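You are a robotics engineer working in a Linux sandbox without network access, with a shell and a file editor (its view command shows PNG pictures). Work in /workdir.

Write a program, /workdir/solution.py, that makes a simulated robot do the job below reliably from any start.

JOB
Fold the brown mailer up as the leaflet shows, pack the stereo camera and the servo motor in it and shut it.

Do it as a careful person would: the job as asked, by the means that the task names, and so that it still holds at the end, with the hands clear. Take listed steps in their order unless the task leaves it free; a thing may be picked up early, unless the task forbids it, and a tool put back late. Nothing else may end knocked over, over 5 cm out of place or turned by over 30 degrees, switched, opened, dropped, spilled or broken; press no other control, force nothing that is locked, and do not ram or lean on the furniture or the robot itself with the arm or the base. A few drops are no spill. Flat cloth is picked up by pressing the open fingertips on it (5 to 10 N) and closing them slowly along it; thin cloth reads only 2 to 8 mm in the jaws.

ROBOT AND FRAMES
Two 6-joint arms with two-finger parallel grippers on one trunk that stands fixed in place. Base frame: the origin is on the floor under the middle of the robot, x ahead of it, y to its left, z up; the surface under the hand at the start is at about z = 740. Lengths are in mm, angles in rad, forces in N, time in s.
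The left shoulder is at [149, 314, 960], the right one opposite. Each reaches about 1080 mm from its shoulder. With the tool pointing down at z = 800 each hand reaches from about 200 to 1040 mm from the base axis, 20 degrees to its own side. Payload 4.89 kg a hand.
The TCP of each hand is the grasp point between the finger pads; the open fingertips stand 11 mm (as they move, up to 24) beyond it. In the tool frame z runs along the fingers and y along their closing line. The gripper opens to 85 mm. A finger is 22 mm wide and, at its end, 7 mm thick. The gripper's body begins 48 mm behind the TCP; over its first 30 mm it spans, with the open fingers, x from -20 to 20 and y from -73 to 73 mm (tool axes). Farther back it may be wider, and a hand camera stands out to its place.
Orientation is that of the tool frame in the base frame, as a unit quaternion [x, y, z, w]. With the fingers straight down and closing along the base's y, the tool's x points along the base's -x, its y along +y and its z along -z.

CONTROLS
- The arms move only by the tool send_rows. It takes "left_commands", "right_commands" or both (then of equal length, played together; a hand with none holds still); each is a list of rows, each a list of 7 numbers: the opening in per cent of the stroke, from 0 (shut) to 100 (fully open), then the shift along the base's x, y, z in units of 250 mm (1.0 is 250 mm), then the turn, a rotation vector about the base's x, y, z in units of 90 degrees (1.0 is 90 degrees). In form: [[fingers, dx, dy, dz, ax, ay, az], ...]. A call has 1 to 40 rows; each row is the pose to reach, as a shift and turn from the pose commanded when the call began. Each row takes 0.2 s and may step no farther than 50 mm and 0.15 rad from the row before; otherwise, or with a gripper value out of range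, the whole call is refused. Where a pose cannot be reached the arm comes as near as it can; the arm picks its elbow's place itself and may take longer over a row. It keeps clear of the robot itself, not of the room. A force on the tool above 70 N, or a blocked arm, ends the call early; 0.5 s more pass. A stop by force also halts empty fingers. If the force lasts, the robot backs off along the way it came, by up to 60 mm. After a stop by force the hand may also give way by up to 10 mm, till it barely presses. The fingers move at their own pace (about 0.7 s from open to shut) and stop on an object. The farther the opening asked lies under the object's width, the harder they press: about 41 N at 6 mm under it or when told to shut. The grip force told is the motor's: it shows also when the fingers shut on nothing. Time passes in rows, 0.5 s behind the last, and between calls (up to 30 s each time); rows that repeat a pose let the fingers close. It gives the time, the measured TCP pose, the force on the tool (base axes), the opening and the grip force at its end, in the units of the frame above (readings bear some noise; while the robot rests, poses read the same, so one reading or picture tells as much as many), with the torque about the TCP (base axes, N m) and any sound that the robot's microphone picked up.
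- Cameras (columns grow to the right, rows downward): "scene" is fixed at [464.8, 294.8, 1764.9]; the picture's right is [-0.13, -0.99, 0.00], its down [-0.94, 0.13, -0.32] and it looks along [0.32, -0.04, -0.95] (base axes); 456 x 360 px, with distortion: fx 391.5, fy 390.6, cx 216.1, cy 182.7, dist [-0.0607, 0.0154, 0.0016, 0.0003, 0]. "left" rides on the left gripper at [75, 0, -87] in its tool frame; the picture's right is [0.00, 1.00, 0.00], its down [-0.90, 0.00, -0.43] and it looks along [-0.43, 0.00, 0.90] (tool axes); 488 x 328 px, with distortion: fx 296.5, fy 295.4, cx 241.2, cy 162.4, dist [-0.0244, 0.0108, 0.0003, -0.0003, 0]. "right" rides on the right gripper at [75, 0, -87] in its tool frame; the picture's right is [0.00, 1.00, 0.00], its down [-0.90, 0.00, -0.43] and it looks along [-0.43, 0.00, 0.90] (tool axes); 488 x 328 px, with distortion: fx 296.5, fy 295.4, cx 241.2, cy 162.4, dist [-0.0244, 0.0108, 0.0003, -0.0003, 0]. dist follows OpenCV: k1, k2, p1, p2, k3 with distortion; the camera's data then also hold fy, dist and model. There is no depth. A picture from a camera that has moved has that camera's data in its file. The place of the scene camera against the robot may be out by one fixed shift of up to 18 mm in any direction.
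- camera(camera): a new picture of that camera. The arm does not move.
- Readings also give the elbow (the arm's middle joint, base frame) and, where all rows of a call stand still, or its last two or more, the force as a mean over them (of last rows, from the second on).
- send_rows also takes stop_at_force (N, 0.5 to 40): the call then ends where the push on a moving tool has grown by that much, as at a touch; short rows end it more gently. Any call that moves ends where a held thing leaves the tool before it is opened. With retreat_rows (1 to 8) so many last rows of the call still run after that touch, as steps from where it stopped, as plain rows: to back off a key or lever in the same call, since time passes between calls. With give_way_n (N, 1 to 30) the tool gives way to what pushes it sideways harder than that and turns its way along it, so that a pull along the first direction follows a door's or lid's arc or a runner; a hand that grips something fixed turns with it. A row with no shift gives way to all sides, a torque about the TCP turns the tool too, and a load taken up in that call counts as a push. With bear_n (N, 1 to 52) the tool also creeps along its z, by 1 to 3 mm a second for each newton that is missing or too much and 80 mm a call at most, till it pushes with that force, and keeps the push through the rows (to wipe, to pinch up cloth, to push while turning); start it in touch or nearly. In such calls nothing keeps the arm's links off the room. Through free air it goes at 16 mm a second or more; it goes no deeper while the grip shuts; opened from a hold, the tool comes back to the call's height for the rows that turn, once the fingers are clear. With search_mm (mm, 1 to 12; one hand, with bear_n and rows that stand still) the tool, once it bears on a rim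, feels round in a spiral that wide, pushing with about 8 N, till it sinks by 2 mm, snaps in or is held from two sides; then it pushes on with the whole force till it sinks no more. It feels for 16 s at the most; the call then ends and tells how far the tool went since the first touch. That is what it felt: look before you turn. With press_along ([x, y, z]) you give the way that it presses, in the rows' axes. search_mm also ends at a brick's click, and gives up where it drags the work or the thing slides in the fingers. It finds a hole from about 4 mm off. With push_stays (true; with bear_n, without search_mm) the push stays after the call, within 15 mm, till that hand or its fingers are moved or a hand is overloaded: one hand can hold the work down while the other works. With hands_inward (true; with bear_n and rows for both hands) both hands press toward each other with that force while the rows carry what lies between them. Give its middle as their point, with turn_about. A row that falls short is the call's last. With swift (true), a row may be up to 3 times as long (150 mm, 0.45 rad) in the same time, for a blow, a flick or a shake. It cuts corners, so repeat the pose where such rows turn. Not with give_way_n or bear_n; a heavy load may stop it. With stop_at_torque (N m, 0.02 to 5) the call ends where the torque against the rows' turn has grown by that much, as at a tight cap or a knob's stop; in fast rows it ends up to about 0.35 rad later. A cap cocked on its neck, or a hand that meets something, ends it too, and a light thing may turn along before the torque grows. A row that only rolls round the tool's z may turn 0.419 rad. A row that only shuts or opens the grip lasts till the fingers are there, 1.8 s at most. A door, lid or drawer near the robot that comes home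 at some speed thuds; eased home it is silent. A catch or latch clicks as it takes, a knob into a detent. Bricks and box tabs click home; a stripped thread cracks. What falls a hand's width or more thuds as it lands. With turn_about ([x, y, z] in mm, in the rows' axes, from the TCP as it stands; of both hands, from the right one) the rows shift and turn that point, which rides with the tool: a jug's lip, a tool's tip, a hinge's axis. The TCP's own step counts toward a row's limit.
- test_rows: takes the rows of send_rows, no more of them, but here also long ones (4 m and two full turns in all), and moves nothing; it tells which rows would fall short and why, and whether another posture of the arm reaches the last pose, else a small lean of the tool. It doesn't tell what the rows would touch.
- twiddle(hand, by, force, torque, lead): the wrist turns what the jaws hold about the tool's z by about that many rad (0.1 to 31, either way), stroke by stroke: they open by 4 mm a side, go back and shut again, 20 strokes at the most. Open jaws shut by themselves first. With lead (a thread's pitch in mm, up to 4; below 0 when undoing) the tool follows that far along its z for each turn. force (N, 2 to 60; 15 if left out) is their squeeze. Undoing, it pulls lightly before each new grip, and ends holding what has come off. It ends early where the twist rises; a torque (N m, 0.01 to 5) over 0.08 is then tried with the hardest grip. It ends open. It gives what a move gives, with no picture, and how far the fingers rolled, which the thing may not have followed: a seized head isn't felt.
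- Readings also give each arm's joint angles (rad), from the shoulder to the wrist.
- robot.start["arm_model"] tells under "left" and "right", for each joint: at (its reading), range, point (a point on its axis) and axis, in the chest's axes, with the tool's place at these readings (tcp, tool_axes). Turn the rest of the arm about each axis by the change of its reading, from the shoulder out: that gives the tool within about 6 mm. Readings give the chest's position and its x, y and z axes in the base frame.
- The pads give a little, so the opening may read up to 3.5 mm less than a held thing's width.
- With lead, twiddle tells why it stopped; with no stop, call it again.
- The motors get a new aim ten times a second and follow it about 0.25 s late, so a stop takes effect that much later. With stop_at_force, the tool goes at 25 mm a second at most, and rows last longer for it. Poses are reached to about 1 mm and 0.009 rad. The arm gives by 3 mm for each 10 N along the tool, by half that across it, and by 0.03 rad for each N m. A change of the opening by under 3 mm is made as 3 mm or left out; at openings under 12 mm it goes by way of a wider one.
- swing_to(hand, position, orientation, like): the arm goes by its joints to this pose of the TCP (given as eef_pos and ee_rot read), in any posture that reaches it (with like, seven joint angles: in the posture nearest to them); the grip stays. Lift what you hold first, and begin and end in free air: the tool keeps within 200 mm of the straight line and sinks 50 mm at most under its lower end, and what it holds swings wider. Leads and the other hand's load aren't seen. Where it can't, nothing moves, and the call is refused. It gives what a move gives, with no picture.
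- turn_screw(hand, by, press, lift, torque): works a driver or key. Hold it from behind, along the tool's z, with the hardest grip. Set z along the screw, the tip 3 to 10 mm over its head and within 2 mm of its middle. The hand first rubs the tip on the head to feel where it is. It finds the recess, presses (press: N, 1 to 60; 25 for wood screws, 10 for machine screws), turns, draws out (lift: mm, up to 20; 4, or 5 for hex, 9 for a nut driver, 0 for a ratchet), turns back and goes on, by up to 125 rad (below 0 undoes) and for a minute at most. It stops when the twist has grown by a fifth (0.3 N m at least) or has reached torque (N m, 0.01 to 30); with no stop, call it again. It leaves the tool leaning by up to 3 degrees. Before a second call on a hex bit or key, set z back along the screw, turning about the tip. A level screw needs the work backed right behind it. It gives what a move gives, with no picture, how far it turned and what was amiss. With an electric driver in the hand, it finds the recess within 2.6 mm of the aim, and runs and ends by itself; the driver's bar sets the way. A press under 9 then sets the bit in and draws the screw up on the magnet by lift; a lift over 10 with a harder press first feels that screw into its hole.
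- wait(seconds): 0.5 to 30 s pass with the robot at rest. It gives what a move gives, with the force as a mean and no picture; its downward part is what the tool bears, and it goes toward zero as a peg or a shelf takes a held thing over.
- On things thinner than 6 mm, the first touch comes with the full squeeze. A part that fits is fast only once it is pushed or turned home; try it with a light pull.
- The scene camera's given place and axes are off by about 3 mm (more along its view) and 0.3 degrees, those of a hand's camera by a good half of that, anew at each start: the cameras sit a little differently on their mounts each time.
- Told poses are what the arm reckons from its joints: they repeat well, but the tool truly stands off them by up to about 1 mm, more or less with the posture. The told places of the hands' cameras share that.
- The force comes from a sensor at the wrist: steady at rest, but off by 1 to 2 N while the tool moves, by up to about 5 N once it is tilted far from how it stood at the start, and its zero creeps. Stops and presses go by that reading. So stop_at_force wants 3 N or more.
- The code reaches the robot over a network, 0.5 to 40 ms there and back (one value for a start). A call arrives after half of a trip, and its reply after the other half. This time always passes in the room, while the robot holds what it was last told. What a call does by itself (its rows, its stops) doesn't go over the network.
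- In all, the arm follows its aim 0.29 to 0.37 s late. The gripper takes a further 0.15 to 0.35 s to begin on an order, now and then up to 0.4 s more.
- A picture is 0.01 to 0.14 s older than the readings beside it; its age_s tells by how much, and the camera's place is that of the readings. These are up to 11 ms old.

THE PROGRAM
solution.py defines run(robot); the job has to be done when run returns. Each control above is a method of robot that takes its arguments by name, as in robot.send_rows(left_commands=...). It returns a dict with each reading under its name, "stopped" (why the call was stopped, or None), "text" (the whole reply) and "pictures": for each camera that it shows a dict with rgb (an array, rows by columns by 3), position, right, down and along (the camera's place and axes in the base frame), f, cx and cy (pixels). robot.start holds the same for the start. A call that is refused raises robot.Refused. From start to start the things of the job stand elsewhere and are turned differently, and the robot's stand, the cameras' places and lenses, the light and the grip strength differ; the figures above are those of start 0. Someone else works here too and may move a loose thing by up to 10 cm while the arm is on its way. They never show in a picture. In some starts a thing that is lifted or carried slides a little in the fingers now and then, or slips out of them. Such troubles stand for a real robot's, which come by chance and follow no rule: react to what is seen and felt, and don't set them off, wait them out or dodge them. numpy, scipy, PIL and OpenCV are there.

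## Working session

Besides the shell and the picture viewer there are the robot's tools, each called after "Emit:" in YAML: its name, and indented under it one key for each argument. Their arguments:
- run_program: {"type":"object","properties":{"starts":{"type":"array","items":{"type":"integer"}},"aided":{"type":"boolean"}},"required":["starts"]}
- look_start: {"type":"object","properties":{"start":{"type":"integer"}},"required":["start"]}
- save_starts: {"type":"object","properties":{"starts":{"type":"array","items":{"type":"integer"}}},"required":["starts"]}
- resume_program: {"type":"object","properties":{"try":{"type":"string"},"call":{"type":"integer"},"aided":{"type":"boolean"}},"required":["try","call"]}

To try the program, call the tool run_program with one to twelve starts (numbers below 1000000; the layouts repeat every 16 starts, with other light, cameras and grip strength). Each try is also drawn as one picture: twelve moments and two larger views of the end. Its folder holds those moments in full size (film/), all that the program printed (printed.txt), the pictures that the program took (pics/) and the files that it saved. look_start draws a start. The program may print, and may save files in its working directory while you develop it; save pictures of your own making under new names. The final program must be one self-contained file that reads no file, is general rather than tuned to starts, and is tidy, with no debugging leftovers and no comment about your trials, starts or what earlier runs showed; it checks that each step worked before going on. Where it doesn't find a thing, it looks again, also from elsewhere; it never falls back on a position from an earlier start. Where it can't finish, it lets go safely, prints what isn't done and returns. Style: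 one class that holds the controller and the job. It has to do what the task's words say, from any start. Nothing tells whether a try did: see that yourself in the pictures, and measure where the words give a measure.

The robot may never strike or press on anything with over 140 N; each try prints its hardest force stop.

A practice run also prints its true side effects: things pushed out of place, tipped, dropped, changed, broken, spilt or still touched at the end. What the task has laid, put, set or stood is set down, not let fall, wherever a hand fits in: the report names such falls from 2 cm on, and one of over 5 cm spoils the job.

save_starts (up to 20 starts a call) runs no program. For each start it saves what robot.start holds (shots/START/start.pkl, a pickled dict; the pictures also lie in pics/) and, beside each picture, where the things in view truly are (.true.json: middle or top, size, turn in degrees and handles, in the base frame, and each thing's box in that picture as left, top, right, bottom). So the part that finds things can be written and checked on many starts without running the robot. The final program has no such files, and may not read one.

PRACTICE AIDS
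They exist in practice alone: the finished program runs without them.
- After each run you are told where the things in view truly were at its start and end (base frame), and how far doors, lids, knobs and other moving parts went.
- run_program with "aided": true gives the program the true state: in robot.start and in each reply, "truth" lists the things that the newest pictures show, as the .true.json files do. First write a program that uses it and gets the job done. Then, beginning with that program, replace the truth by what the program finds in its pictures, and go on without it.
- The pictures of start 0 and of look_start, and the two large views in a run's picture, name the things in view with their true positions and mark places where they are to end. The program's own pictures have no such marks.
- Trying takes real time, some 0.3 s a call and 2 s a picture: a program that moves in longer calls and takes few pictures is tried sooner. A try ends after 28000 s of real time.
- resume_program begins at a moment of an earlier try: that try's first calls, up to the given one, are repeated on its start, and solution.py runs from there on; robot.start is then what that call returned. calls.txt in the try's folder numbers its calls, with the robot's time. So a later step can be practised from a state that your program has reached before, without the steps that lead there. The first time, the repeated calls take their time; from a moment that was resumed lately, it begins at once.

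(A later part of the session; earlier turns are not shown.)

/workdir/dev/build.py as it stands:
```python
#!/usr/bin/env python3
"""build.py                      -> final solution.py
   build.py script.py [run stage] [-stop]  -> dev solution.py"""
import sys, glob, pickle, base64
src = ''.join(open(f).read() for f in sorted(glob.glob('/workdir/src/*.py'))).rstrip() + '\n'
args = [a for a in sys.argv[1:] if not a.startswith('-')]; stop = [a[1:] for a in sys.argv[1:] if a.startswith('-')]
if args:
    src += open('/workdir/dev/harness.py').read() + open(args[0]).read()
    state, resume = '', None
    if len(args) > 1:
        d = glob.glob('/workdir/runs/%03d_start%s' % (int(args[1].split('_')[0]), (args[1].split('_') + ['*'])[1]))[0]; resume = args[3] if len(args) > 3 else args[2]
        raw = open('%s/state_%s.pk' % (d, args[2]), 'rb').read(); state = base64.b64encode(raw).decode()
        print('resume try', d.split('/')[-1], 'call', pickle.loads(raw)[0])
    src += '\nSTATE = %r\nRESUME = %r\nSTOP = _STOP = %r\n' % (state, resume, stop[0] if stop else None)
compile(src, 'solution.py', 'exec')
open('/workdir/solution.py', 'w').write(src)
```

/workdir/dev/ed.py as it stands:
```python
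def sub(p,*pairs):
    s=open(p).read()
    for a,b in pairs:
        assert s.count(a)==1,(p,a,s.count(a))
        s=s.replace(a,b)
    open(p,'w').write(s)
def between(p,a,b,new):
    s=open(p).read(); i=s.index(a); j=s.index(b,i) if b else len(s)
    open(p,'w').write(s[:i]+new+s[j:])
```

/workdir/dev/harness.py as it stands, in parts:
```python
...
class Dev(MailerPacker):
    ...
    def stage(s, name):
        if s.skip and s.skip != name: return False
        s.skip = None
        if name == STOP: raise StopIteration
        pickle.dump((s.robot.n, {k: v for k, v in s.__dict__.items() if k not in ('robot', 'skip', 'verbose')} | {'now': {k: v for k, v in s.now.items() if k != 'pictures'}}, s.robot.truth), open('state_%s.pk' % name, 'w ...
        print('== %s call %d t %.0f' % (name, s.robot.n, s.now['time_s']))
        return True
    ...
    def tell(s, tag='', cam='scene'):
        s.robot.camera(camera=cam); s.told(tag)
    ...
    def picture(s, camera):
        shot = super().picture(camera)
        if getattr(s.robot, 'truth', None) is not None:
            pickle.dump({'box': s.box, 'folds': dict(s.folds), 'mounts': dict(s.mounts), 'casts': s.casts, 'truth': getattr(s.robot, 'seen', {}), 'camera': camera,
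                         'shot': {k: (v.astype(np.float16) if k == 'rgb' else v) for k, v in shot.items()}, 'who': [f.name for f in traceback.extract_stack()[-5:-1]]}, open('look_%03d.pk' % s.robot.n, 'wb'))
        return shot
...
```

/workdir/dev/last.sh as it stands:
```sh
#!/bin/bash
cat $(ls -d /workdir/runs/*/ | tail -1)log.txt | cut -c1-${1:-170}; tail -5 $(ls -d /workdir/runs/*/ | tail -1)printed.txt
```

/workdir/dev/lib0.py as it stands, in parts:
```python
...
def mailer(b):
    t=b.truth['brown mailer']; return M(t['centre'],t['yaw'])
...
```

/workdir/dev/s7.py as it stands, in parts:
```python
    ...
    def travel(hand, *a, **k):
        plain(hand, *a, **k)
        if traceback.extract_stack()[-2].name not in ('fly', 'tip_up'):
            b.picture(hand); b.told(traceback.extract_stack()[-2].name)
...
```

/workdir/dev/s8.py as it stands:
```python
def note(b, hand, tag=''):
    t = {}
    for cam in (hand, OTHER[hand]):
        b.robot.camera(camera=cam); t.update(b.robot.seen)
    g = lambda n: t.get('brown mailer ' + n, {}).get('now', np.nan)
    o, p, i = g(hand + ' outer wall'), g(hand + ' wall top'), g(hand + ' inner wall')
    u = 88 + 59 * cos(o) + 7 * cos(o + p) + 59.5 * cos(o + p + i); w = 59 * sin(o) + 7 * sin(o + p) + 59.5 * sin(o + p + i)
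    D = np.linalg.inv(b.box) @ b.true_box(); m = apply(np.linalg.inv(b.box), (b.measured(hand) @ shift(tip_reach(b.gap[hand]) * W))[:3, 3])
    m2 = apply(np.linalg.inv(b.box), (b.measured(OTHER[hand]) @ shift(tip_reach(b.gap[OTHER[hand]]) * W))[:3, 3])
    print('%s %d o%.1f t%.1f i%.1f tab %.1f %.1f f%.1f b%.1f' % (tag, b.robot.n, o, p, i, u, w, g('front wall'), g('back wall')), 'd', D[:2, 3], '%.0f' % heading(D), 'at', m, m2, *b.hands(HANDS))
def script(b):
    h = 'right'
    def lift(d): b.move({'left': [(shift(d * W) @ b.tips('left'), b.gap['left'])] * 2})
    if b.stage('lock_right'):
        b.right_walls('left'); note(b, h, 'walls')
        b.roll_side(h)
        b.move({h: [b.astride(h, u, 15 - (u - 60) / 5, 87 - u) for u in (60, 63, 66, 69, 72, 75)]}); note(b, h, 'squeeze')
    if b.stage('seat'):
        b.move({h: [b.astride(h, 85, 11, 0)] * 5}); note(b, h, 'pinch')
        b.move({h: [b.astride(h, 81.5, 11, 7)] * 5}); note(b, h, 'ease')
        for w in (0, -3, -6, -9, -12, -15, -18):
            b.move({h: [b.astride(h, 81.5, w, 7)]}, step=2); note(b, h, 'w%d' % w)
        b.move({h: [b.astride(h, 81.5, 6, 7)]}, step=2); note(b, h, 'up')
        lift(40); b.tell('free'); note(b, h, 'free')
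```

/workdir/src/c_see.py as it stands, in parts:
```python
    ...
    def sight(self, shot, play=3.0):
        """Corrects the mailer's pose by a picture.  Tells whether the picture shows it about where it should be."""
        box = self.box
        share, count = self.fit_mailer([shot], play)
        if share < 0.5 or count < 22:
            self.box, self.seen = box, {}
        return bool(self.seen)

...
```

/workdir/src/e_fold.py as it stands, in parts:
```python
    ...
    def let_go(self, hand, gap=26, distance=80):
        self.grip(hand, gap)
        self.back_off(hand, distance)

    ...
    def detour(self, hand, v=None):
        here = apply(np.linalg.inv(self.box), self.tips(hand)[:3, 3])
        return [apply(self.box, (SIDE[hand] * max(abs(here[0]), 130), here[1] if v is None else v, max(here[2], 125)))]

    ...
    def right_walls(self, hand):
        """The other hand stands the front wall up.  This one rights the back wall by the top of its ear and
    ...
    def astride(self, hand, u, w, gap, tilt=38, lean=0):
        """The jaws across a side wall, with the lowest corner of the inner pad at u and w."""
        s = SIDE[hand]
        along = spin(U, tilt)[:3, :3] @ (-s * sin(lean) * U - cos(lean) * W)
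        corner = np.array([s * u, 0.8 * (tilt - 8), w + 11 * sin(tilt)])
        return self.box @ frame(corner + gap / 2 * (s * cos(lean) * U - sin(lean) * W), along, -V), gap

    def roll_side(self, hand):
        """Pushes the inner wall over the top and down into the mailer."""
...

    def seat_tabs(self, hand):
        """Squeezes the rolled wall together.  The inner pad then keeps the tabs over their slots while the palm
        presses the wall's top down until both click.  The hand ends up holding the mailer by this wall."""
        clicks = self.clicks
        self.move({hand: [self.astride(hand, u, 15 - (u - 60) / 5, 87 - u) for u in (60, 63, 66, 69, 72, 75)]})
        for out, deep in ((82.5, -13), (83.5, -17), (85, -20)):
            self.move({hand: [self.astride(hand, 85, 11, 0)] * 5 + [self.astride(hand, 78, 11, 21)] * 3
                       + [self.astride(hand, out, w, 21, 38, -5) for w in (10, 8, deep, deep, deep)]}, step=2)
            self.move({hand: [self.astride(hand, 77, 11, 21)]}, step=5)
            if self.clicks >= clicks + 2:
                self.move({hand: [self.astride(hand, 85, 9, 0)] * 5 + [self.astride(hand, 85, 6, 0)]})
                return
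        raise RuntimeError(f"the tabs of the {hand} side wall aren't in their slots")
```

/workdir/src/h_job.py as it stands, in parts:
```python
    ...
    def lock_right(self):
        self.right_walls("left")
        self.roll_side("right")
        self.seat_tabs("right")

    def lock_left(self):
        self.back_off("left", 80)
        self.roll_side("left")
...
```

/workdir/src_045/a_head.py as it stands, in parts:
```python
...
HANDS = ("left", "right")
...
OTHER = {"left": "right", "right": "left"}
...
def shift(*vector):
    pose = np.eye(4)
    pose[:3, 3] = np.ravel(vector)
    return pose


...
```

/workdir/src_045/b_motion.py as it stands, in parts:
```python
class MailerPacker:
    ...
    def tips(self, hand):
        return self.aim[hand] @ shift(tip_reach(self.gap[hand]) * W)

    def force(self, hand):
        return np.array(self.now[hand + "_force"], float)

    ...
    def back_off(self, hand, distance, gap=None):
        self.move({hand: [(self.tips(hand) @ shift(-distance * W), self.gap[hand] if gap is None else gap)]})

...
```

Emit:
resume_program:
  try: "046_start4"
  call: 163
  aided: true

```text
start 4: the program ran to its end; ended at 467 s after 50 calls; force stops 0; side effects: parts mailer right side is still touched; parts mailer right roll is still touched; parts mailer right inner is still touched; parts mailer flap is still touched; picture: runs/052_start4/film.png
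truly, at the start (base frame, mm): brown mailer middle [715.0, 139.0, 741.0], turned 159.0 degrees; stereo camera middle [1025.0, 136.0, 750.0], turned 119.0 degrees; brown mailer inside top [713.0, 135.0, 743.0], turned 159.0 degrees; servo motor middle [448.0, 20.0, 749.0], turned -177.0 degrees; brown mailer right front ear middle [643.0, 255.0, 741.0], turned to -0.0 degrees (shut 90.0, open 0.0); brown mailer front wall middle [745.0, 216.0, 741.0], turned to 0.0 degrees (shut 90.0, open 0.0); brown mailer tuck flap middle [626.0, -88.0, 741.0], turned to -0.0 degrees (shut 90.0, open 0.0); mailer leaflet middle [775.0, -251.0, 873.0], turned -179.0 degrees; brown mailer right outer wall middle [605.0, 182.0, 741.0], turned to -0.0 degrees (shut 90.0, open 0.0); brown mailer right wall top middle [574.0, 194.0, 741.0], turned to 0.0 degrees (shut 90.0, open 0.0); brown mailer right lid wing middle [562.0, 20.0, 741.0], turned to 0.0 degrees (shut 90.0, open 0.0); brown mailer lid middle [654.0, -15.0, 741.0], turned to -0.0 degrees (shut 90.0, open 0.0); brown mailer right inner wall middle [544.0, 206.0, 741.0], turned to 0.0 degrees (shut 90.0, open 0.0); brown mailer left front ear middle [846.0, 176.0, 741.0], turned to -0.0 degrees (shut 90.0, open 0.0); brown mailer left lid wing middle [746.0, -51.0, 741.0], turned to 0.0 degrees (shut 90.0, open 0.0); brown mailer right back ear middle [584.0, 102.0, 741.0], turned to 0.0 degrees (shut 90.0, open 0.0)
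truly, at the end (base frame, mm): brown mailer middle [422.0, 13.0, 743.0], turned -90.0 degrees; stereo camera middle [1025.0, 136.0, 750.0], turned 119.0 degrees; brown mailer inside top [426.0, 13.0, 745.0], turned -90.0 degrees; servo motor middle [240.0, -9.0, 749.0], turned 90.0 degrees; brown mailer right outer wall middle [421.0, -75.0, 773.0], turned to 90.0 degrees (shut 90.0, open 0.0); brown mailer right inner wall middle [421.0, -69.0, 775.0], turned to 111.7 degrees (shut 90.0, open 0.0); brown mailer right front ear middle [392.0, -72.0, 770.0], turned to 89.6 degrees (shut 90.0, open 0.0); brown mailer left lid wing middle [473.0, 111.0, 857.0], turned to -0.5 degrees (shut 90.0, open 0.0); brown mailer left inner wall middle [421.0, 161.0, 815.0], turned to 25.7 degrees (shut 90.0, open 0.0); brown mailer left front ear middle [392.0, 99.0, 770.0], turned to 87.1 degrees (shut 90.0, open 0.0); brown mailer left wall top middle [421.0, 148.0, 786.0], turned to 0.3 degrees (shut 90.0, open 0.0); brown mailer left back ear middle [451.0, 99.0, 772.0], turned to 87.1 degrees (shut 90.0, open 0.0); brown mailer left outer wall middle [422.0, 123.0, 763.0], turned to 42.3 degrees (shut 90.0, open 0.0); brown mailer right lid wing middle [473.0, -86.0, 856.0], turned to -1.4 degrees (shut 90.0, open 0.0); brown mailer back wall middle [475.0, 13.0, 774.0], turned to 91.4 degrees (shut 90.0, open 0.0); brown mailer lid middle [472.0, 13.0, 856.0], turned to -2.0 degrees (shut 90.0, open 0.0)
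truly, parts that move: brown mailer right front ear turns from 90 (shut) to 0 (open) degrees: -0 at the start, -0 to 90.3 on the way, 89.6 at the end; brown mailer front wall turns from 90 (shut) to 0 (open) degrees: 0 at the start, 0 to 92.5 on the way, 91.4 at the end; brown mailer tuck flap turns from 90 (shut) to 0 (open) degrees: -0 at the start, -0 to -0 on the way, -0 at the end; brown mailer right outer wall turns from 90 (shut) to 0 (open) degrees: -0 at the start, -0 to 90.6 on the way, 90 at the end; brown mailer right wall top turns from 90 (shut) to 0 (open) degrees: 0 at the start, -0.5 to 70.5 on the way, 68.4 at the end; brown mailer right lid wing turns from 90 (shut) to 0 (open) degrees: 0 at the start, -4 to 0 on the way, -1.4 at the end; brown mailer lid turns from 90 (shut) to 0 (open) degrees: -0 at the start, -4.4 to -0 on the way, -2 at the end; brown mailer right inner wall turns from 90 (shut) to 0 (open) degrees: 0 at the start, 0 to 141.1 on the way, 111.7 at the end
```

```bash
cd /workdir && dev/last.sh 260
```

```text
== lock_right call 163 t 412
walls 172 onan tnan i33.7 tab nan nan f92.5 b92.5 d [-1.1  2. ] -0 at [ 75.7 -54.   96.9] [-82.2   3.5  41.1] L[-0. -1. 14.] g13.3/0 R[-0.  0. -0.] g26.0/0
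  fit174 roll_side r 0.73/148 moved [ 0.4  0.8 -0.3] err [ 1.5 -1.2  0.1]  |
squeeze 179 o90.6 t44.8 i127.3 tab 74.8 4.9 fnan bnan d [-0.5  1.2] -0 at [80.8 23.8 21.1] [-82.2   2.4  41.6] L[-1.  0. 15.] g13.3/0 R[ 0. -3.  5.] g14.4/12
== seat call 179 t 449
pinch 182 o90.5 t56.1 i123.3 tab 81.5 3.4 fnan bnan d [-0.5  1.2] -0 at [83.7 23.8 19.5] [-82.2   2.5  41.6] L[-1. -0. 15.] g13.3/0 R[-5. -3.  6.] g9.2/42
ease 185 o90.5 t58.9 i120.6 tab 81.5 3.1 fnan bnan d [-0.5  1.2] -0 at [83.8 23.9 19. ] [-82.1   2.4  41.6] L[-0. -0. 16.] g13.3/0 R[-4.  0.  2.] g9.2/8
w0 188 o90.4 t60.4 i119.2 tab 81.5 2.9 fnan bnan d [-0.5  1.2] -0 at [83.9 24.1 14.3] [-82.1   2.4  41.6] L[-0. -0. 15.] g13.3/0 R[-1. -1. 17.] g9.2/10
w-3 191 o90.4 t60.9 i118.7 tab 81.4 2.9 fnan bnan d [-0.5  1.2] -0 at [83.7 24.  13.5] [-82.1   2.4  41.6] L[-0. -0. 15.] g13.3/0 R[-1. -0. 25.] g9.2/11
w-6 194 o90.1 t67.0 i113.0 tab 81.6 2.2 fnan bnan d [-0.5  1.2] -0 at [83.8 23.8 12.6] [-82.2   2.3  41.6] L[-0. -0. 15.] g13.3/0 R[-0. -3. 29.] g9.6/11
w-9 197 o90.1 t68.0 i111.9 tab 81.4 2.1 fnan bnan d [-0.5  1.2] -0 at [84.  23.7 11.9] [-82.2   2.2  41.6] L[-1. -0. 15.] g13.3/0 R[-1. -3. 35.] g9.6/11
w-12 200 o90.0 t68.9 i111.1 tab 81.5 2.0 fnan bnan d [-0.5  1.2] -0 at [83.8 23.3 11.2] [-82.2   2.2  41.6] L[ 0. -0. 15.] g13.3/0 R[-0. -2. 41.] g9.6/11
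w-15 203 o90.0 t69.8 i110.3 tab 81.5 1.9 fnan bnan d [-0.5  1.2] -0 at [83.9 23.  10.6] [-82.2   2.1  41.6] L[ 0. -0. 15.] g13.3/0 R[ 1. -2. 52.] g9.6/11
w-18 206 o89.9 t70.5 i109.6 tab 81.5 1.8 fnan bnan d [-0.5  1.2] -0 at [83.9 22.4  9.9] [-82.2   2.1  41.6] L[ 0. -0. 15.] g13.3/0 R[ 2. -1. 61.] g9.6/12
up 209 o90.0 t69.1 i111.0 tab 81.6 2.0 fnan bnan d [-0.5  1.2] -0 at [84.2 22.3 11.1] [-82.4   2.4  41.6] L[ 1. -0. 14.] g13.3/0 R[-5. -2.  0.] g9.2/11
  T free b91 f91 lbe87 lfe87 li25 lo42 rfe89 ro90 | d [0.5 4.2] -0 z743 tilt2  L[-1. -0. -1.] g12.7/0
free 213 o90.0 tnan i111.7 tab nan nan f91.4 b91.4 d [0.5 4.2] -0 at [85.  24.5 12.7] [-83.4   1.2  75.6] L[-1. -0. -1.] g12.7/0 R[ 1. -0.  1.] g9.2/11
== end call 213 t 467
```

```bash
cd /workdir && cat dev/ed.py && python3 - <<'EOF'
import sys; sys.path.insert(0, 'dev')
from ed import *
s = open('src/e_fold.py').read()
s = s[:s.index('    def seat_tabs')] + '''    def rise(self, hand, height):
        self.move({hand: [(shift(height * W) @ self.tips(hand), self.gap[hand])] * 2})

    def seat_tabs(self, hand):
        """Squeezes the rolled wall together.  A light pinch then keeps the tabs over their slots while the palm
        presses the wall's top down until both click.  The hand ends up holding the mailer by this wall."""
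        clicks = self.clicks
        self.move({hand: [self.astride(hand, u, 15 - (u - 60) / 5, 87 - u) for u in (60, 63, 66, 69, 72, 75)]})
        for deep in (-13, -16, -18):
            self.move({hand: [self.astride(hand, 85, 11, 0)] * 5})
            if not 7.5 < self.now[hand + "_finger_gap"] < 11.5:
                break
            self.move({hand: [self.astride(hand, 81.5, w, 7) for w in (11, 11, 11, 11, deep, deep, deep)]}, step=2)
            self.move({hand: [self.astride(hand, 74.5, deep, 21)] * 3 + [self.astride(hand, 74.5, 9, 21)]}, step=5)
            if self.clicks >= clicks + 2:
                self.move({hand: [self.astride(hand, 85, 9, 0)] * 5 + [self.astride(hand, 85, 6, 0)]})
                return
        raise RuntimeError(f"the tabs of the {hand} side wall aren't in their slots")
'''
open('src/e_fold.py', 'w').write(s)
sub('src/h_job.py', ('''        self.roll_side("right")
        self.seat_tabs("right")
''', '''        self.roll_side("right")
        self.rise("left", 9.3)
        self.seat_tabs("right")
        self.folds.update({"right " + name: 90 for name in ("outer", "top", "inner")})
'''))
s = open('dev/s8.py').read()
s = s[:s.index('def script')] + '''def script(b):
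    plain = b.move
    def move(ways, *a, **k):
        r = plain(ways, *a, **k); who = traceback.extract_stack()[-2].name
        if who in ('seat_tabs', 'rise'): note(b, b.side, who[:4])
        return r
    b.move = move
    if b.stage_('lock_right'):
        b.side = 'right'; b.lock_right()
        b.side = 'left'; b.lock_left(); b.tell('end')
    del b.move
def stage_(s, name):
    m = s.__dict__.pop('move'); r = s.stage(name); s.move = m; return r
Dev.stage_ = stage_
'''
open('dev/s8.py', 'w').write(s)
EOF
python3 dev/build.py dev/s8.py 46_4 lock_right
```

```text
def sub(p,*pairs):
    s=open(p).read()
    for a,b in pairs:
        assert s.count(a)==1,(p,a,s.count(a))
        s=s.replace(a,b)
    open(p,'w').write(s)
def between(p,a,b,new):
    s=open(p).read(); i=s.index(a); j=s.index(b,i) if b else len(s)
    open(p,'w').write(s[:i]+new+s[j:])
resume try 046_start4 call 163
```

Emit:
resume_program:
  try: "046_start4"
  call: 163
  aided: true

```text
start 4: the program ran to its end; ended at 506 s after 54 calls; force stops 0; side effects: none; picture: runs/053_start4/film.png
truly, at the start (base frame, mm): brown mailer middle [715.0, 139.0, 741.0], turned 159.0 degrees; stereo camera middle [1025.0, 136.0, 750.0], turned 119.0 degrees; brown mailer inside top [713.0, 135.0, 743.0], turned 159.0 degrees; servo motor middle [448.0, 20.0, 749.0], turned -177.0 degrees; brown mailer right front ear middle [643.0, 255.0, 741.0], turned to -0.0 degrees (shut 90.0, open 0.0); brown mailer front wall middle [745.0, 216.0, 741.0], turned to 0.0 degrees (shut 90.0, open 0.0); brown mailer tuck flap middle [626.0, -88.0, 741.0], turned to -0.0 degrees (shut 90.0, open 0.0); mailer leaflet middle [775.0, -251.0, 873.0], turned -179.0 degrees; brown mailer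 right outer wall middle [605.0, 182.0, 741.0], turned to -0.0 degrees (shut 90.0, open 0.0); brown mailer right wall top middle [574.0, 194.0, 741.0], turned to 0.0 degrees (shut 90.0, open 0.0); brown mailer right lid wing middle [562.0, 20.0, 741.0], turned to 0.0 degrees (shut 90.0, open 0.0); brown mailer lid middle [654.0, -15.0, 741.0], turned to -0.0 degrees (shut 90.0, open 0.0); brown mailer right inner wall middle [544.0, 206.0, 741.0], turned to 0.0 degrees (shut 90.0, open 0.0); brown mailer left front ear middle [846.0, 176.0, 741.0], turned to -0.0 degrees (shut 90.0, open 0.0); brown mailer left lid wing middle [746.0, -51.0, 741.0], turned to 0.0 degrees (shut 90.0, open 0.0); brown mailer right back ear middle [584.0, 102.0, 741.0], turned to 0.0 degrees (shut 90.0, open 0.0)
truly, at the end (base frame, mm): brown mailer middle [420.0, 13.0, 741.0], turned -90.0 degrees; stereo camera middle [1025.0, 136.0, 750.0], turned 119.0 degrees; servo motor middle [240.0, -9.0, 749.0], turned 90.0 degrees; brown mailer left wall top middle [420.0, 99.0, 800.0], turned to 91.7 degrees (shut 90.0, open 0.0); brown mailer right wall top middle [420.0, -72.0, 800.0], turned to 92.0 degrees (shut 90.0, open 0.0); brown mailer left front ear middle [390.0, 98.0, 769.0], turned to 89.5 degrees (shut 90.0, open 0.0); brown mailer right front ear middle [391.0, -72.0, 769.0], turned to 89.5 degrees (shut 90.0, open 0.0); brown mailer left inner wall middle [420.0, 95.0, 771.0], turned to 87.6 degrees (shut 90.0, open 0.0); brown mailer left outer wall middle [420.0, 102.0, 771.0], turned to 89.5 degrees (shut 90.0, open 0.0); brown mailer right inner wall middle [420.0, -68.0, 771.0], turned to 87.3 degrees (shut 90.0, open 0.0); brown mailer right outer wall middle [420.0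, -75.0, 771.0], turned to 89.5 degrees (shut 90.0, open 0.0); brown mailer left lid wing middle [477.0, 112.0, 853.0], turned to -0.4 degrees (shut 90.0, open 0.0); brown mailer right lid wing middle [478.0, -85.0, 853.0], turned to -1.4 degrees (shut 90.0, open 0.0); brown mailer front wall middle [367.0, 13.0, 771.0], turned to 90.8 degrees (shut 90.0, open 0.0); brown mailer lid middle [477.0, 13.0, 853.0], turned to -1.0 degrees (shut 90.0, open 0.0); brown mailer back wall middle [475.0, 13.0, 771.0], turned to 89.1 degrees (shut 90.0, open 0.0)
truly, parts that move: brown mailer right front ear turns from 90 (shut) to 0 (open) degrees: -0 at the start, -0 to 90.1 on the way, 89.5 at the end; brown mailer front wall turns from 90 (shut) to 0 (open) degrees: 0 at the start, 0 to 92.5 on the way, 90.8 at the end; brown mailer tuck flap turns from 90 (shut) to 0 (open) degrees: -0 at the start, -0 to -0 on the way, -0 at the end; brown mailer right outer wall turns from 90 (shut) to 0 (open) degrees: -0 at the start, -0 to 90.5 on the way, 89.5 at the end; brown mailer right wall top turns from 90 (shut) to 0 (open) degrees: 0 at the start, -0.5 to 93.4 on the way, 92 at the end; brown mailer right lid wing turns from 90 (shut) to 0 (open) degrees: 0 at the start, -3.9 to 0 on the way, -1.4 at the end; brown mailer lid turns from 90 (shut) to 0 (open) degrees: -0 at the start, -4.4 to -0 on the way, -1 at the end; brown mailer right inner wall turns from 90 (shut) to 0 (open) degrees: 0 at the start, 0 to 141 on the way, 87.3 at the end
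```

```bash
cd /workdir && dev/last.sh 260
```

```text
== lock_right call 163 t 412
  fit172 roll_side r 0.71/150 moved [ 0.4  0.9 -0.3] err [ 1.5 -1.1  0. ]  |
rise 177 o90.4 t9.8 i140.5 tab 57.2 14.0 fnan b86.9 d [-0.5  1.1] -0 at [74.1 24.4 22.6] [-83.2   1.4  45.1] L[-0.  2.  2.] g12.7/0 R[ 2. -1.  1.] g33.5/1
seat 180 o90.5 t47.1 i125.7 tab 75.4 4.6 fnan bnan d [-1.5  1.1] 1 at [80.2 24.6 21.3] [-83.3   1.1  45.2] L[-0.  0.  1.] g12.7/0 R[ 1. -1.  5.] g14.0/9
seat 183 o90.5 t56.8 i122.6 tab 81.5 3.3 fnan bnan d [-0.5  1.1] 1 at [84.2 24.2 19.9] [-83.2   1.3  45.1] L[1. 2. 1.] g12.7/0 R[-2. -1.  4.] g9.2/42
seat 186 o89.9 t70.6 i109.4 tab 81.4 1.8 fnan b86.4 d [-0.5  0.1] 1 at [84.3 23.9 11.4] [-83.3   0.7  45.3] L[-0.  1.  1.] g12.7/0 R[ 4. -1. 47.] g9.6/11
   [187] heard: click, click
seat 189 o89.5 t93.4 i85.9 tab 80.3 -0.8 fnan bnan d [0.5 1.1] 1 at [84.9 23.9 15.9] [-83.2   1.   45.3] L[-0.  0.  2.] g12.7/0 R[ 0. -1. -0.] g20.8/0
seat 192 o89.8 t93.3 i87.2 tab 81.5 -0.9 fnan bnan d [0.5 1.1] 1 at [84.5 24.3 16.1] [-83.3   1.2  45.4] L[-0.  1.  2.] g12.7/0 R[ 1. -1.  3.] g9.6/43
  fit195 roll_side l 0.72/185 moved [-0.1  2.9 -0. ] err [ 0.4  0.8 -0. ]  |rbe89 rfe89
seat 200 o90.5 t46.4 i126.6 tab 75.6 4.7 fnan bnan d [0.6 0.2] 0 at [-81.5  24.2  19. ] [85.9 22.1 16. ] L[-0. -2.  3.] g14.0/13 R[ 4. -2.  7.] g9.6/42
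seat 203 o90.5 t57.6 i121.8 tab 81.4 3.2 fnan bnan d [0.6 0.2] 0 at [-84.8  24.1  18. ] [85.  22.2 15.8] L[ 2. -1.  4.] g9.2/32 R[ 1. -0.  6.] g9.6/42
   [204] heard: click, click
seat 206 o89.6 t92.4 i88.1 tab 81.5 -0.7 fnan b88.4 d [0.6 0.2] 0 at [-84.8  22.1   8.8] [85.  22.1 15.7] L[-1. -4. 43.] g9.6/12 R[ 1. -0.  8.] g9.6/43
seat 209 o89.5 t93.0 i86.3 tab 80.3 -0.8 fnan bnan d [0.6 0.2] 0 at [-85.1  23.7  15. ] [84.7 22.1 15.6] L[ 1. -1. -1.] g20.8/0 R[1. 1. 6.] g9.6/43
seat 212 o89.7 t93.0 i87.5 tab 81.5 -0.8 fnan bnan d [-0.4  0.2] 0 at [-85.2  23.6  14.7] [84.7 22.1 15.6] L[-0. -4.  6.] g9.6/42 R[-0.  0.  5.] g9.6/43
  T end b89 f90 lfe89 lo89 lt91 rfe89 ri87 ro89 rt92 | d [ 0.6 -0.8] 0 z741 tilt0  L[ 1. -1. -1.] g24.1/0
== end call 217 t 506
```

```bash
cd /workdir && python3 - <<'EOF'
s = open('dev/s8.py').read()
s = s.replace("for cam in (hand, OTHER[hand]):", "for cam in (hand, OTHER[hand], 'scene'):")
s = s[:s.index('def script')] + '''def script(b):
    h = 'right'
    if b.stage('lock_right'):
        b.right_walls('left'); note(b, h, 'walls')
        b.travel(h, *b.astride(h, 216, 104, 0, 8, 45), b.detour(h))
        b.sight(b.picture(h), 2)
        b.move({h: [b.astride(h, u, w, gap, 8, lean) for u, w, gap, lean in (
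            (216, 44, 0, 45), (190, 36, 0, 45), (160, 55, 0, 45), (130, 77, 0, 42), (110, 86, 0, 37))]}, step=8)
        note(b, h, 'up'); b.rise('left', 9.3); note(b, h, 'eased')
        b.move({h: [b.astride(h, u, w, gap, 8, lean) for u, w, gap, lean in ((88, 97, 0, 32), (66, 93, 0, 20), (56, 83, 20, 8), (54, 79, 38, 4))]}, step=8)
        note(b, h, 'over')
        b.move({h: [b.astride(h, *place) for place in ((52, 75, 54, 10), (49, 55, 54, 20), (50, 43, 48, 27), (52, 29, 41, 34), (55, 20, 37), (58, 15, 33))]}, 5, 4)
        note(b, h, 'rolled')
        b.move({h: [b.astride(h, u, 15 - (u - 60) / 5, 87 - u) for u in (60, 63, 66, 69, 72, 75)]}); note(b, h, 'squeeze')
    if b.stage('seat'):
        b.move({h: [b.astride(h, 85, 11, 0)] * 5}); note(b, h, 'pinch')
        b.move({h: [b.astride(h, 81.5, 11, 7)] * 5})
        for w in (-3, -6, -9, -12):
            b.move({h: [b.astride(h, 81.5, w, 7)]}, step=2); note(b, h, 'w%d' % w)
'''
open('dev/s8.py', 'w').write(s)
EOF
python3 dev/build.py dev/s8.py 46_4 lock_right
```

```text
resume try 046_start4 call 163
```

Emit:
resume_program:
  try: "046_start4"
  call: 163
  aided: true

```text
start 4: the program ran to its end; ended at 460 s after 53 calls; force stops 0; side effects: parts mailer left front ear is still touched; parts mailer right side is still touched; parts mailer right roll is still touched; parts mailer right inner is still touched; picture: runs/054_start4/film.png
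truly, at the start (base frame, mm): brown mailer middle [715.0, 139.0, 741.0], turned 159.0 degrees; stereo camera middle [1025.0, 136.0, 750.0], turned 119.0 degrees; brown mailer inside top [713.0, 135.0, 743.0], turned 159.0 degrees; servo motor middle [448.0, 20.0, 749.0], turned -177.0 degrees; brown mailer right front ear middle [643.0, 255.0, 741.0], turned to -0.0 degrees (shut 90.0, open 0.0); brown mailer front wall middle [745.0, 216.0, 741.0], turned to 0.0 degrees (shut 90.0, open 0.0); brown mailer tuck flap middle [626.0, -88.0, 741.0], turned to -0.0 degrees (shut 90.0, open 0.0); mailer leaflet middle [775.0, -251.0, 873.0], turned -179.0 degrees; brown mailer right outer wall middle [605.0, 182.0, 741.0], turned to -0.0 degrees (shut 90.0, open 0.0); brown mailer right wall top middle [574.0, 194.0, 741.0], turned to 0.0 degrees (shut 90.0, open 0.0); brown mailer right lid wing middle [562.0, 20.0, 741.0], turned to 0.0 degrees (shut 90.0, open 0.0); brown mailer lid middle [654.0, -15.0, 741.0], turned to -0.0 degrees (shut 90.0, open 0.0); brown mailer right inner wall middle [544.0, 206.0, 741.0], turned to 0.0 degrees (shut 90.0, open 0.0); brown mailer left front ear middle [846.0, 176.0, 741.0], turned to -0.0 degrees (shut 90.0, open 0.0); brown mailer left lid wing middle [746.0, -51.0, 741.0], turned to 0.0 degrees (shut 90.0, open 0.0); brown mailer right back ear middle [584.0, 102.0, 741.0], turned to 0.0 degrees (shut 90.0, open 0.0)
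truly, at the end (base frame, mm): brown mailer middle [419.0, 13.0, 741.0], turned -89.0 degrees; stereo camera middle [1025.0, 136.0, 750.0], turned 119.0 degrees; brown mailer inside top [423.0, 13.0, 743.0], turned -89.0 degrees; servo motor middle [240.0, -9.0, 749.0], turned 90.0 degrees; brown mailer right inner wall middle [421.0, -69.0, 772.0], turned to 93.6 degrees (shut 90.0, open 0.0); brown mailer right outer wall middle [421.0, -76.0, 771.0], turned to 89.6 degrees (shut 90.0, open 0.0); brown mailer right wall top middle [421.0, -72.0, 801.0], turned to 86.9 degrees (shut 90.0, open 0.0); brown mailer right front ear middle [390.0, -73.0, 770.0], turned to 89.5 degrees (shut 90.0, open 0.0); brown mailer left front ear middle [386.0, 99.0, 770.0], turned to 85.7 degrees (shut 90.0, open 0.0); brown mailer left back ear middle [449.0, 102.0, 771.0], turned to 81.4 degrees (shut 90.0, open 0.0); brown mailer left outer wall middle [417.0, 124.0, 761.0], turned to 41.0 degrees (shut 90.0, open 0.0); brown mailer left wall top middle [416.0, 148.0, 783.0], turned to 0.3 degrees (shut 90.0, open 0.0); brown mailer left inner wall middle [416.0, 162.0, 811.0], turned to 25.7 degrees (shut 90.0, open 0.0); brown mailer left lid wing middle [479.0, 113.0, 853.0], turned to -0.5 degrees (shut 90.0, open 0.0); brown mailer back wall middle [475.0, 14.0, 771.0], turned to 86.5 degrees (shut 90.0, open 0.0); brown mailer right lid wing middle [483.0, -84.0, 853.0], turned to 0.0 degrees (shut 90.0, open 0.0)
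truly, parts that move: brown mailer right front ear turns from 90 (shut) to 0 (open) degrees: -0 at the start, -0 to 89.9 on the way, 89.5 at the end; brown mailer front wall turns from 90 (shut) to 0 (open) degrees: 0 at the start, 0 to 91.9 on the way, 87.2 at the end; brown mailer tuck flap turns from 90 (shut) to 0 (open) degrees: -0 at the start, -0 to -0 on the way, -0 at the end; brown mailer right outer wall turns from 90 (shut) to 0 (open) degrees: -0 at the start, -0 to 90.5 on the way, 89.6 at the end; brown mailer right wall top turns from 90 (shut) to 0 (open) degrees: 0 at the start, -0.5 to 86.9 on the way, 86.9 at the end; brown mailer right lid wing turns from 90 (shut) to 0 (open) degrees: 0 at the start, 0 to 0 on the way, 0 at the end; brown mailer lid turns from 90 (shut) to 0 (open) degrees: -0 at the start, -4.3 to -0 on the way, -0.8 at the end; brown mailer right inner wall turns from 90 (shut) to 0 (open) degrees: 0 at the start, 0 to 138.5 on the way, 93.6 at the end
```

```bash
cd /workdir && dev/last.sh 260
```

```text
== lock_right call 163 t 412
walls 173 onan tnan i33.7 tab nan nan f91.8 b92.5 d [-1.1  2. ] -0 at [ 74.9 -54.   96.8] [-82.2   3.1  41.4] L[-3. -0. 14.] g13.3/0 R[-0.  0. -1.] g26.0/0
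  fit175 script r 0.70/143 moved [ 0.2  0.4 -0.3] err [ 1.3 -1.6  0. ]  |
up 179 o68.4 t1.5 i33.9 tab 97.9 119.2 f91.9 bnan d [-1.3  1.6] -0 at [109.7  -0.2  88.8] [-82.1   2.4  41.3] L[-1. -0. 14.] g13.3/0 R[ 1.  0. -1.] g0.0/35
eased 183 o68.2 t1.5 i34.2 tab 98.0 119.1 f87.2 bnan d [-1.3  1.6] -0 at [109.6  -0.1  88.8] [-83.    1.5  45.7] L[-0.  2.  2.] g12.7/0 R[ 1.  0. -0.] g0.0/34
over 187 o84.8 t10.7 i66.7 tab 36.0 83.9 fnan bnan d [-1.3  0.6] -0 at [72.8  0.3 80.3] [-82.8   1.5  46. ] L[-0.  1.  3.] g12.7/0 R[ 0. -0.  2.] g38.0/0
rolled 191 o90.2 t9.8 i138.5 tab 55.5 15.2 fnan b84.4 d [0.7 1.6] 1 at [74.2 24.1 25.9] [-82.9   1.4  46. ] L[-0.  1.  3.] g12.7/0 R[-2. -0. 12.] g33.5/1
squeeze 195 o90.3 t50.8 i122.3 tab 75.4 4.3 fnan b84.4 d [-1.3  1.6] 1 at [80.4 23.9 18.9] [-83.    1.2  45.9] L[-0.  0.  3.] g12.7/0 R[-1. -1.  1.] g14.4/1
== seat call 195 t 451
pinch 199 o90.5 t56.9 i122.5 tab 81.5 3.3 fnan b84.5 d [0.7 1.6] 1 at [85.2 24.4 18.2] [-83.    1.4  45.9] L[-0.  1.  2.] g12.7/0 R[ 3. -2.  3.] g9.2/43
w-3 204 o90.4 t61.8 i117.9 tab 81.5 2.8 fnan b84.5 d [0.7 1.6] 1 at [85.  23.9 13.5] [-82.9   1.1  45.7] L[-0.  1.  2.] g12.7/0 R[ 4. -0. 20.] g9.6/12
w-6 208 o89.9 t72.9 i107.2 tab 81.4 1.6 fnan b84.1 d [0.7 1.6] 1 at [85.2 23.8 12. ] [-82.9   1.   45.8] L[-0.  1.  2.] g12.7/0 R[ 4. -5. 29.] g10.0/13
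   [209] heard: click, click
w-9 212 o89.7 t81.1 i99.3 tab 81.5 0.6 fnan b85.5 d [0.7 1.6] 1 at [85.  23.5 10.7] [-83.    1.2  45.8] L[-0.  1.  2.] g12.7/0 R[ 4. -6. 32.] g10.0/13
w-12 216 o89.6 t86.8 i93.6 tab 81.4 -0.1 fnan b86.5 d [0.7 1.6] 1 at [85.1 23.2  9.5] [-83.    1.2  45.7] L[-0.  1.  0.] g12.7/0 R[ 3. -4. 40.] g10.0/13
== end call 216 t 460
```

```bash
cd /workdir && python3 - <<'EOF'
import sys; sys.path.insert(0, 'dev')
from ed import *
between('src/e_fold.py', '    def roll_side', None, '''    def roll_side(self, hand):
        """Pushes the inner wall over the top and down into the mailer.  If the other hand bears on the ears, it
        eases off on the way: the side wall's top won't pass between end walls that lean inward."""
        def shove(*places):
            self.move({hand: [self.astride(hand, u, w, gap, 8, lean) for u, w, gap, lean in places]}, step=8)

        other = OTHER[hand]
        self.travel(hand, *self.astride(hand, 216, 104, 0, 8, 45), self.detour(hand))
        self.sight(self.picture(hand), 2)
        shove((216, 44, 0, 45), (190, 36, 0, 45), (160, 55, 0, 45), (130, 77, 0, 42), (110, 86, 0, 37))
        if other in self.pushing:
            height = 4.9 + 0.3 * (self.force(other) - self.unloaded[other])[2]
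            self.move({other: [(shift(height * W) @ self.tips(other), self.gap[other])] * 2})
        shove((88, 97, 0, 32), (66, 93, 0, 20), (56, 83, 20, 8), (54, 79, 38, 4))
        self.move({hand: [self.astride(hand, *place) for place in (
            (52, 75, 54, 10), (49, 55, 54, 20), (50, 43, 48, 27), (52, 29, 41, 34), (55, 20, 37), (58, 15, 33))]}, 5, 4)
        self.move({hand: [self.astride(hand, u, 15 - (u - 60) / 5, 87 - u) for u in (60, 63, 66, 69, 72, 75)]})

    def seat_tabs(self, hand):
        """A light pinch keeps the tabs over their slots while the palm presses the wall's top down until both
        click.  The hand ends up holding the mailer by this wall."""
        clicks = self.clicks
        for deep in (-13, -16, -18):
            self.move({hand: [self.astride(hand, 85, 11, 0)] * 5})
            if not 7.5 < self.now[hand + "_finger_gap"] < 11.5:
                break
            self.move({hand: [self.astride(hand, 81.5, w, 7) for w in (11, 11, 11, 11, deep, deep)]
                       + [self.astride(hand, 74.5, deep, 21)] * 4 + [self.astride(hand, 74.5, 9, 21)]}, step=2.5)
            if self.clicks >= clicks + 2:
                self.move({hand: [self.astride(hand, 85, 9, 0)] * 5 + [self.astride(hand, 85, 6, 0)]})
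                self.folds.update({f"{hand} {name}": 90 for name in ("front ear", "back ear", "outer", "top", "inner")})
                return
        raise RuntimeError(f"the tabs of the {hand} side wall aren't in their slots")
''')
between('src/h_job.py', '    def lock_right', '    def pack_camera', '''    def lock_right(self):
        self.right_walls("left")
        self.roll_side("right")
        self.seat_tabs("right")

    def lock_left(self):
        self.back_off("left", 80)
        self.roll_side("left")
        self.seat_tabs("left")
        for hand in HANDS:
            self.let_go(hand, 24, 90)

''')
EOF
for s in 6 8 11; do echo "--- $s"; awk '/== fold_right_ears/,/== raise_sides/' runs/046_start$s/log.txt | cut -c1-200; awk '/== fold_wings/,/== end/' runs/046_start$s/log.txt | cut -c1-200; done; awk '/== bring_blank/,/== fold_end/' runs/046_start6/log.txt | cut -c1-250
```

```text
--- 6
== fold_right_ears call 188 t 455
   [204] the right wrist leant on something, up to 8 N
== raise_sides call 212 t 525
== fold_wings call 357 t 864
  fit360 press_side l 0.88/75 moved [-0.4 -0.3  0.3] err [ 0.3  0.  -0.1]  |
  fit375 fold_wing r 0.85/151 moved [ 0.3  2.6 -0. ] err [ 0.6  1.6 -0.1]  |rw97
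  fit377 press_side r 0.95/92 moved [-0.1 -1.9 -0.4] err [ 0.4 -0.2 -0.4]  |
  fit393 fold_wing l 0.85/144 moved [-0.8  3.2  0.2] err [ 0.6  1.9 -0.2]  |lw94
== shut call 393 t 962
  fit413 shut l 0.89/208 moved [-2.4 -4.   2. ] err [ 0.3  0.9 -0.2]  |
== end call 413 t 1022
--- 8
== fold_right_ears call 122 t 300
   [138] the right wrist leant on something, up to 6 N
   [139] the right wrist leant on something, up to 9 N
== raise_sides call 146 t 370
== fold_wings call 251 t 629
  fit254 press_side l 0.87/77 moved [1.2 1.6 0.1] err [ 2.  -0.2  0.3]  |
  fit269 fold_wing r 0.90/155 moved [-0.1  0.4 -0. ] err [ 0.8 -0.7  0.3]  |rw95
  fit271 press_side r 0.99/94 moved [-0.9 -0.9 -0.3] err [-0.1 -1.7  0. ]  |
  fit287 fold_wing l 0.84/144 moved [-0.2  3.1  0.3] err [0.6 0.4 0.4]  |lw94
== shut call 287 t 723
   wait 296
   wait 309
  fit311 shut l 0.87/207 moved [-1.5 -6.6  3.4] err [ 2.3 -0.4 -0.3]  |
== end call 311 t 789
--- 11
== fold_right_ears call 135 t 301
== raise_sides call 160 t 373
== fold_wings call 286 t 677
  fit289 press_side l 0.87/73 moved [-0.5  1.5  0.1] err [-0.2  0.   0.2]  |
  fit304 fold_wing r 0.83/153 moved [ 0.2  1.  -0.1] err [-1.   0.   0.1]  |rw94
  fit306 press_side r 1.01/93 moved [ 0.9 -1.5 -0.3] err [-0.1 -1.4 -0.2]  |
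  fit322 fold_wing l 0.84/143 moved [-0.6  2.5  0.9] err [0.3 1.  0.7] rw98/94 |lw93
== shut call 322 t 771
  fit342 shut l 0.92/213 moved [-2.  -2.4  0.9] err [-0.6 -0.5  0.6] l87/91 |
== end call 342 t 830
== bring_blank call 30 t 59
  handle 186 right inner -1.0 -1.0 31 spot [460.  25.]
  fit32 tip_up l 0.87/40 moved [ 1.6 -0.3  0. ] err [ 1.  -1.5  0.5]  |
   [36] left hand out of reach, approached as far as the arm can: row 8 (row 8: joint 6 at its end (1 is at the shoulder); short by 5.0 mm and 0.07 rad)
   wait 39
  fit41 started l 0.84/140 moved [ 4.2  1.5 -0.9] err [ 0.2 -0.9 -0.4]  |ri5
  fit48 find_mailer l 0.85/162 moved [-13.9  -0.1   0. ] err [-1.4 -1.  -0.4]  |
  handle 192 right inner -1.0 -1.0 31 spot [460.  25.]
  fit50 tip_up l 0.78/35 moved [ 1.8 -0.3  0.1] err [ 0.4 -1.3 -0.3] ri0/5 |
   [54] left hand out of reach, approached as far as the arm can: row 9 (row 9: joint 6 at its end (1 is at the shoulder); short by 5.0 mm and 0.07 rad)
   wait 57
  fit59 started l 0.86/142 moved [ 3.9  1.1 -0.5] err [ 0.6 -1.9  0.2]  |ri7
  fit66 find_mailer l 0.83/157 moved [-15.7   0.6  -0.2] err [-0.8 -0.9  0. ]  |
  handle 189 right inner -1.0 -1.0 31 spot [460.  25.]
  fit68 tip_up l 0.73/33 moved [ 1.9 -0.1  0.1] err [ 1.2 -1.   0.1] ri0/6 |
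   [72] left hand out of reach, approached as far as the arm can: row 9 (row 9: joint 6 at its end (1 is at the shoulder); short by 4.0 mm and 0.07 rad)
   wait 75
  fit77 started l 0.84/139 moved [-0.1  1.2 -0.4] err [ 0.3 -0.9 -0.3]  |ri7
  fit84 find_mailer l 0.83/159 moved [-13.6  -0.2   0. ] err [-1.1 -1.1 -0.3]  |
  handle 183 right inner -1.0 -1.0 31 spot [460.  25.]
  fit86 tip_up l 0.71/34 moved [1.7 0.4 0.1] err [ 0.7 -0.7 -0.2] ri0/7 |
   [90] left hand out of reach, approached as far as the arm can: row 9 (row 9: joint 6 at its end (1 is at the shoulder); short by 3.0 mm and 0.052 rad)
   wait 93
  fit95 started l 0.87/142 moved [ 2.1  0.8 -0.4] err [ 0.  -1.5  0.4]  |ri8
  fit102 find_mailer l 0.84/160 moved [-19.2   0.9  -0.2] err [-0.6 -1.4  0.2]  |
  handle 186 right inner -1.0 -1.0 31 spot [460.  25.]
  fit104 tip_up l 0.61/28 moved [1.9 0.2 0. ] err [ 1.4 -1.2  0.3] ri0/8 |
   [108] left hand out of reach, approached as far as the arm can: row 10 (row 10: joint 6 at its end (1 is at the shoulder); short by 5.0 mm and 0.07 rad)
   wait 111
  fit113 started l 0.88/148 moved [-1.   1.8 -0.7] err [-0.4 -0.5 -0.4]  |ri9
  fit123 find_mailer l 1.00/221 moved [-11.4   2.6  -0.7] err [0.6 0.6 0.3]  |
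== fold_end_walls call 123 t 286
```

```bash
cd /workdir && cat dev/off.py | head -80; cat dev/sum.py; ls dev
```

```text
"""offline helpers: the real class without a robot"""
import glob, pickle, json, sys, time
exec(''.join(open(f).read() for f in sorted(glob.glob('/workdir/src/*.py'))))
np.set_printoptions(precision=1, suppress=True, linewidth=200)
from PIL import Image
class Fake:
    def __init__(s, n): s.start = pickle.load(open(f'/workdir/shots/{n}/start.pkl', 'rb'))
def make(n):
    b = MailerPacker(Fake(n)); d = json.load(open(f'/workdir/shots/{n}/pics/000_scene.true.json'))
    b.truth = {x['name']: x for x in (d.get('things', d) if isinstance(d, dict) else d)}
    return b
def tbox(t): return shift(*t['centre'][:2], 741.5) @ spin(W, t['yaw'])
def err(b, T):
    D = np.linalg.inv(T) @ b.box; return np.r_[D[:2, 3], heading(D)]
def shot(b, f):
    d = json.load(open(f.replace('.png', '.json'))); d['rgb'] = np.array(Image.open(f).convert('RGB'))
    return b.prepared(f.split('_')[-1][:-4], d)
def draw(b, sh, k=0, z=2):
    im = cv2.resize(np.clip(sh['rgb'] * 190, 0, 255).astype(np.uint8), None, fx=z, fy=z, interpolation=cv2.INTER_CUBIC)
    old = b.folds; b.folds = {**old, **getattr(b, 'seen', {})}
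    for n, c in OUTLINES.items():
        cv2.polylines(im, [np.round(np.clip((b.pixels(sh, apply(b.panel(n), c)) + .5) * z - .5, -3000, 3000) * 8).astype(np.int32)], True, (0, 90, 255), 1, cv2.LINE_AA, 3)
    for n, (m, at, nr) in b.edges[k][0].items():
        r = ((b.pixels(sh, apply(b.panel(n), m)) - at) * nr).sum(1)
        for p, e in zip(at, r): cv2.circle(im, tuple(np.round((p + .5) * z - .5).astype(int)), 2, (0, 255, 0) if abs(e) < 1.5 else (255, 0, 0), -1)
    b.folds = old
    return im
def sheet(ims, cols, f='/workdir/pics/m.png'):
    h, w = max(i.shape[0] for i in ims), max(i.shape[1] for i in ims); out = np.zeros((h * -(-len(ims) // cols), w * cols, 3), np.uint8)
    for k, i in enumerate(ims): out[k // cols * h:k // cols * h + i.shape[0], k % cols * w:k % cols * w + i.shape[1]] = i
    Image.fromarray(out).save(f)
"""sum.py runNo [regex]: the notable lines of a batch's logs"""
import sys,glob,re
for d in sorted(glob.glob('/workdir/runs/%s_start*'%sys.argv[1])):
    out=[]
    for l in open(d+'/log.txt'):
        l=re.sub(' +',' ',l.rstrip()).replace('; the commanded pose is now the measured one','').replace('the held thing left the tool','LEFT').replace(' hand)',')').replace('stopped in ','').replace(' hand out of reach, approached as far as the arm can',' SHORT')
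        if l.startswith('=='): stage=l.split()[1]; last=l; continue
        if 'changed by as much' in l or 'heard: click, click' in l: continue
        m=re.match(r' fit\d+ \S+ \w ([\d.]+)/(\d+) moved \[(.*?)\] ?(err \[(.*?)\])?',l)
        if m:
            mv=[abs(float(x)) for x in m[3].split()]; er=[abs(float(x)) for x in (m[5] or '0 0 0').split()]
            if ' s ' in l[:24] or float(m[1])>0.56 and int(m[2])>30 and (max(mv[:2])<4.5 or stage in('survey','bring_blank')) and max(er[:2])<2.6 and er[2]<1.3: continue
        if re.match(r' item\d+',l):
            m=re.search(r'\[(.*?)\]',l)
            if stage=='survey' or m and 'None' not in l and max(abs(float(x)) for x in m[1].split()[:2])<3 or 'None' in l and 'pack' in stage: continue
        out.append('   %s%s'%(stage[:9],l[:int(sys.argv[2]) if len(sys.argv)>2 else 150]))
    print(d.split('/')[-1],last); print('\n'.join(out[:6]+['   ...']+out[-14:] if len(out)>21 else out))
build.py
cam.py
e1.py
e2.py
ed.py
geom.py
harness.py
last.sh
lib0.py
mock.py
mont.py
off.py
pm.sh
s1.py
s2.py
s3.py
s4.py
s5.py
s6.py
s7.py
s8.py
sim.py
sum.py
t1.py
t2.py
t3.py
v_looks.py
v_map.py
v_plan.py
v_truth.py
```

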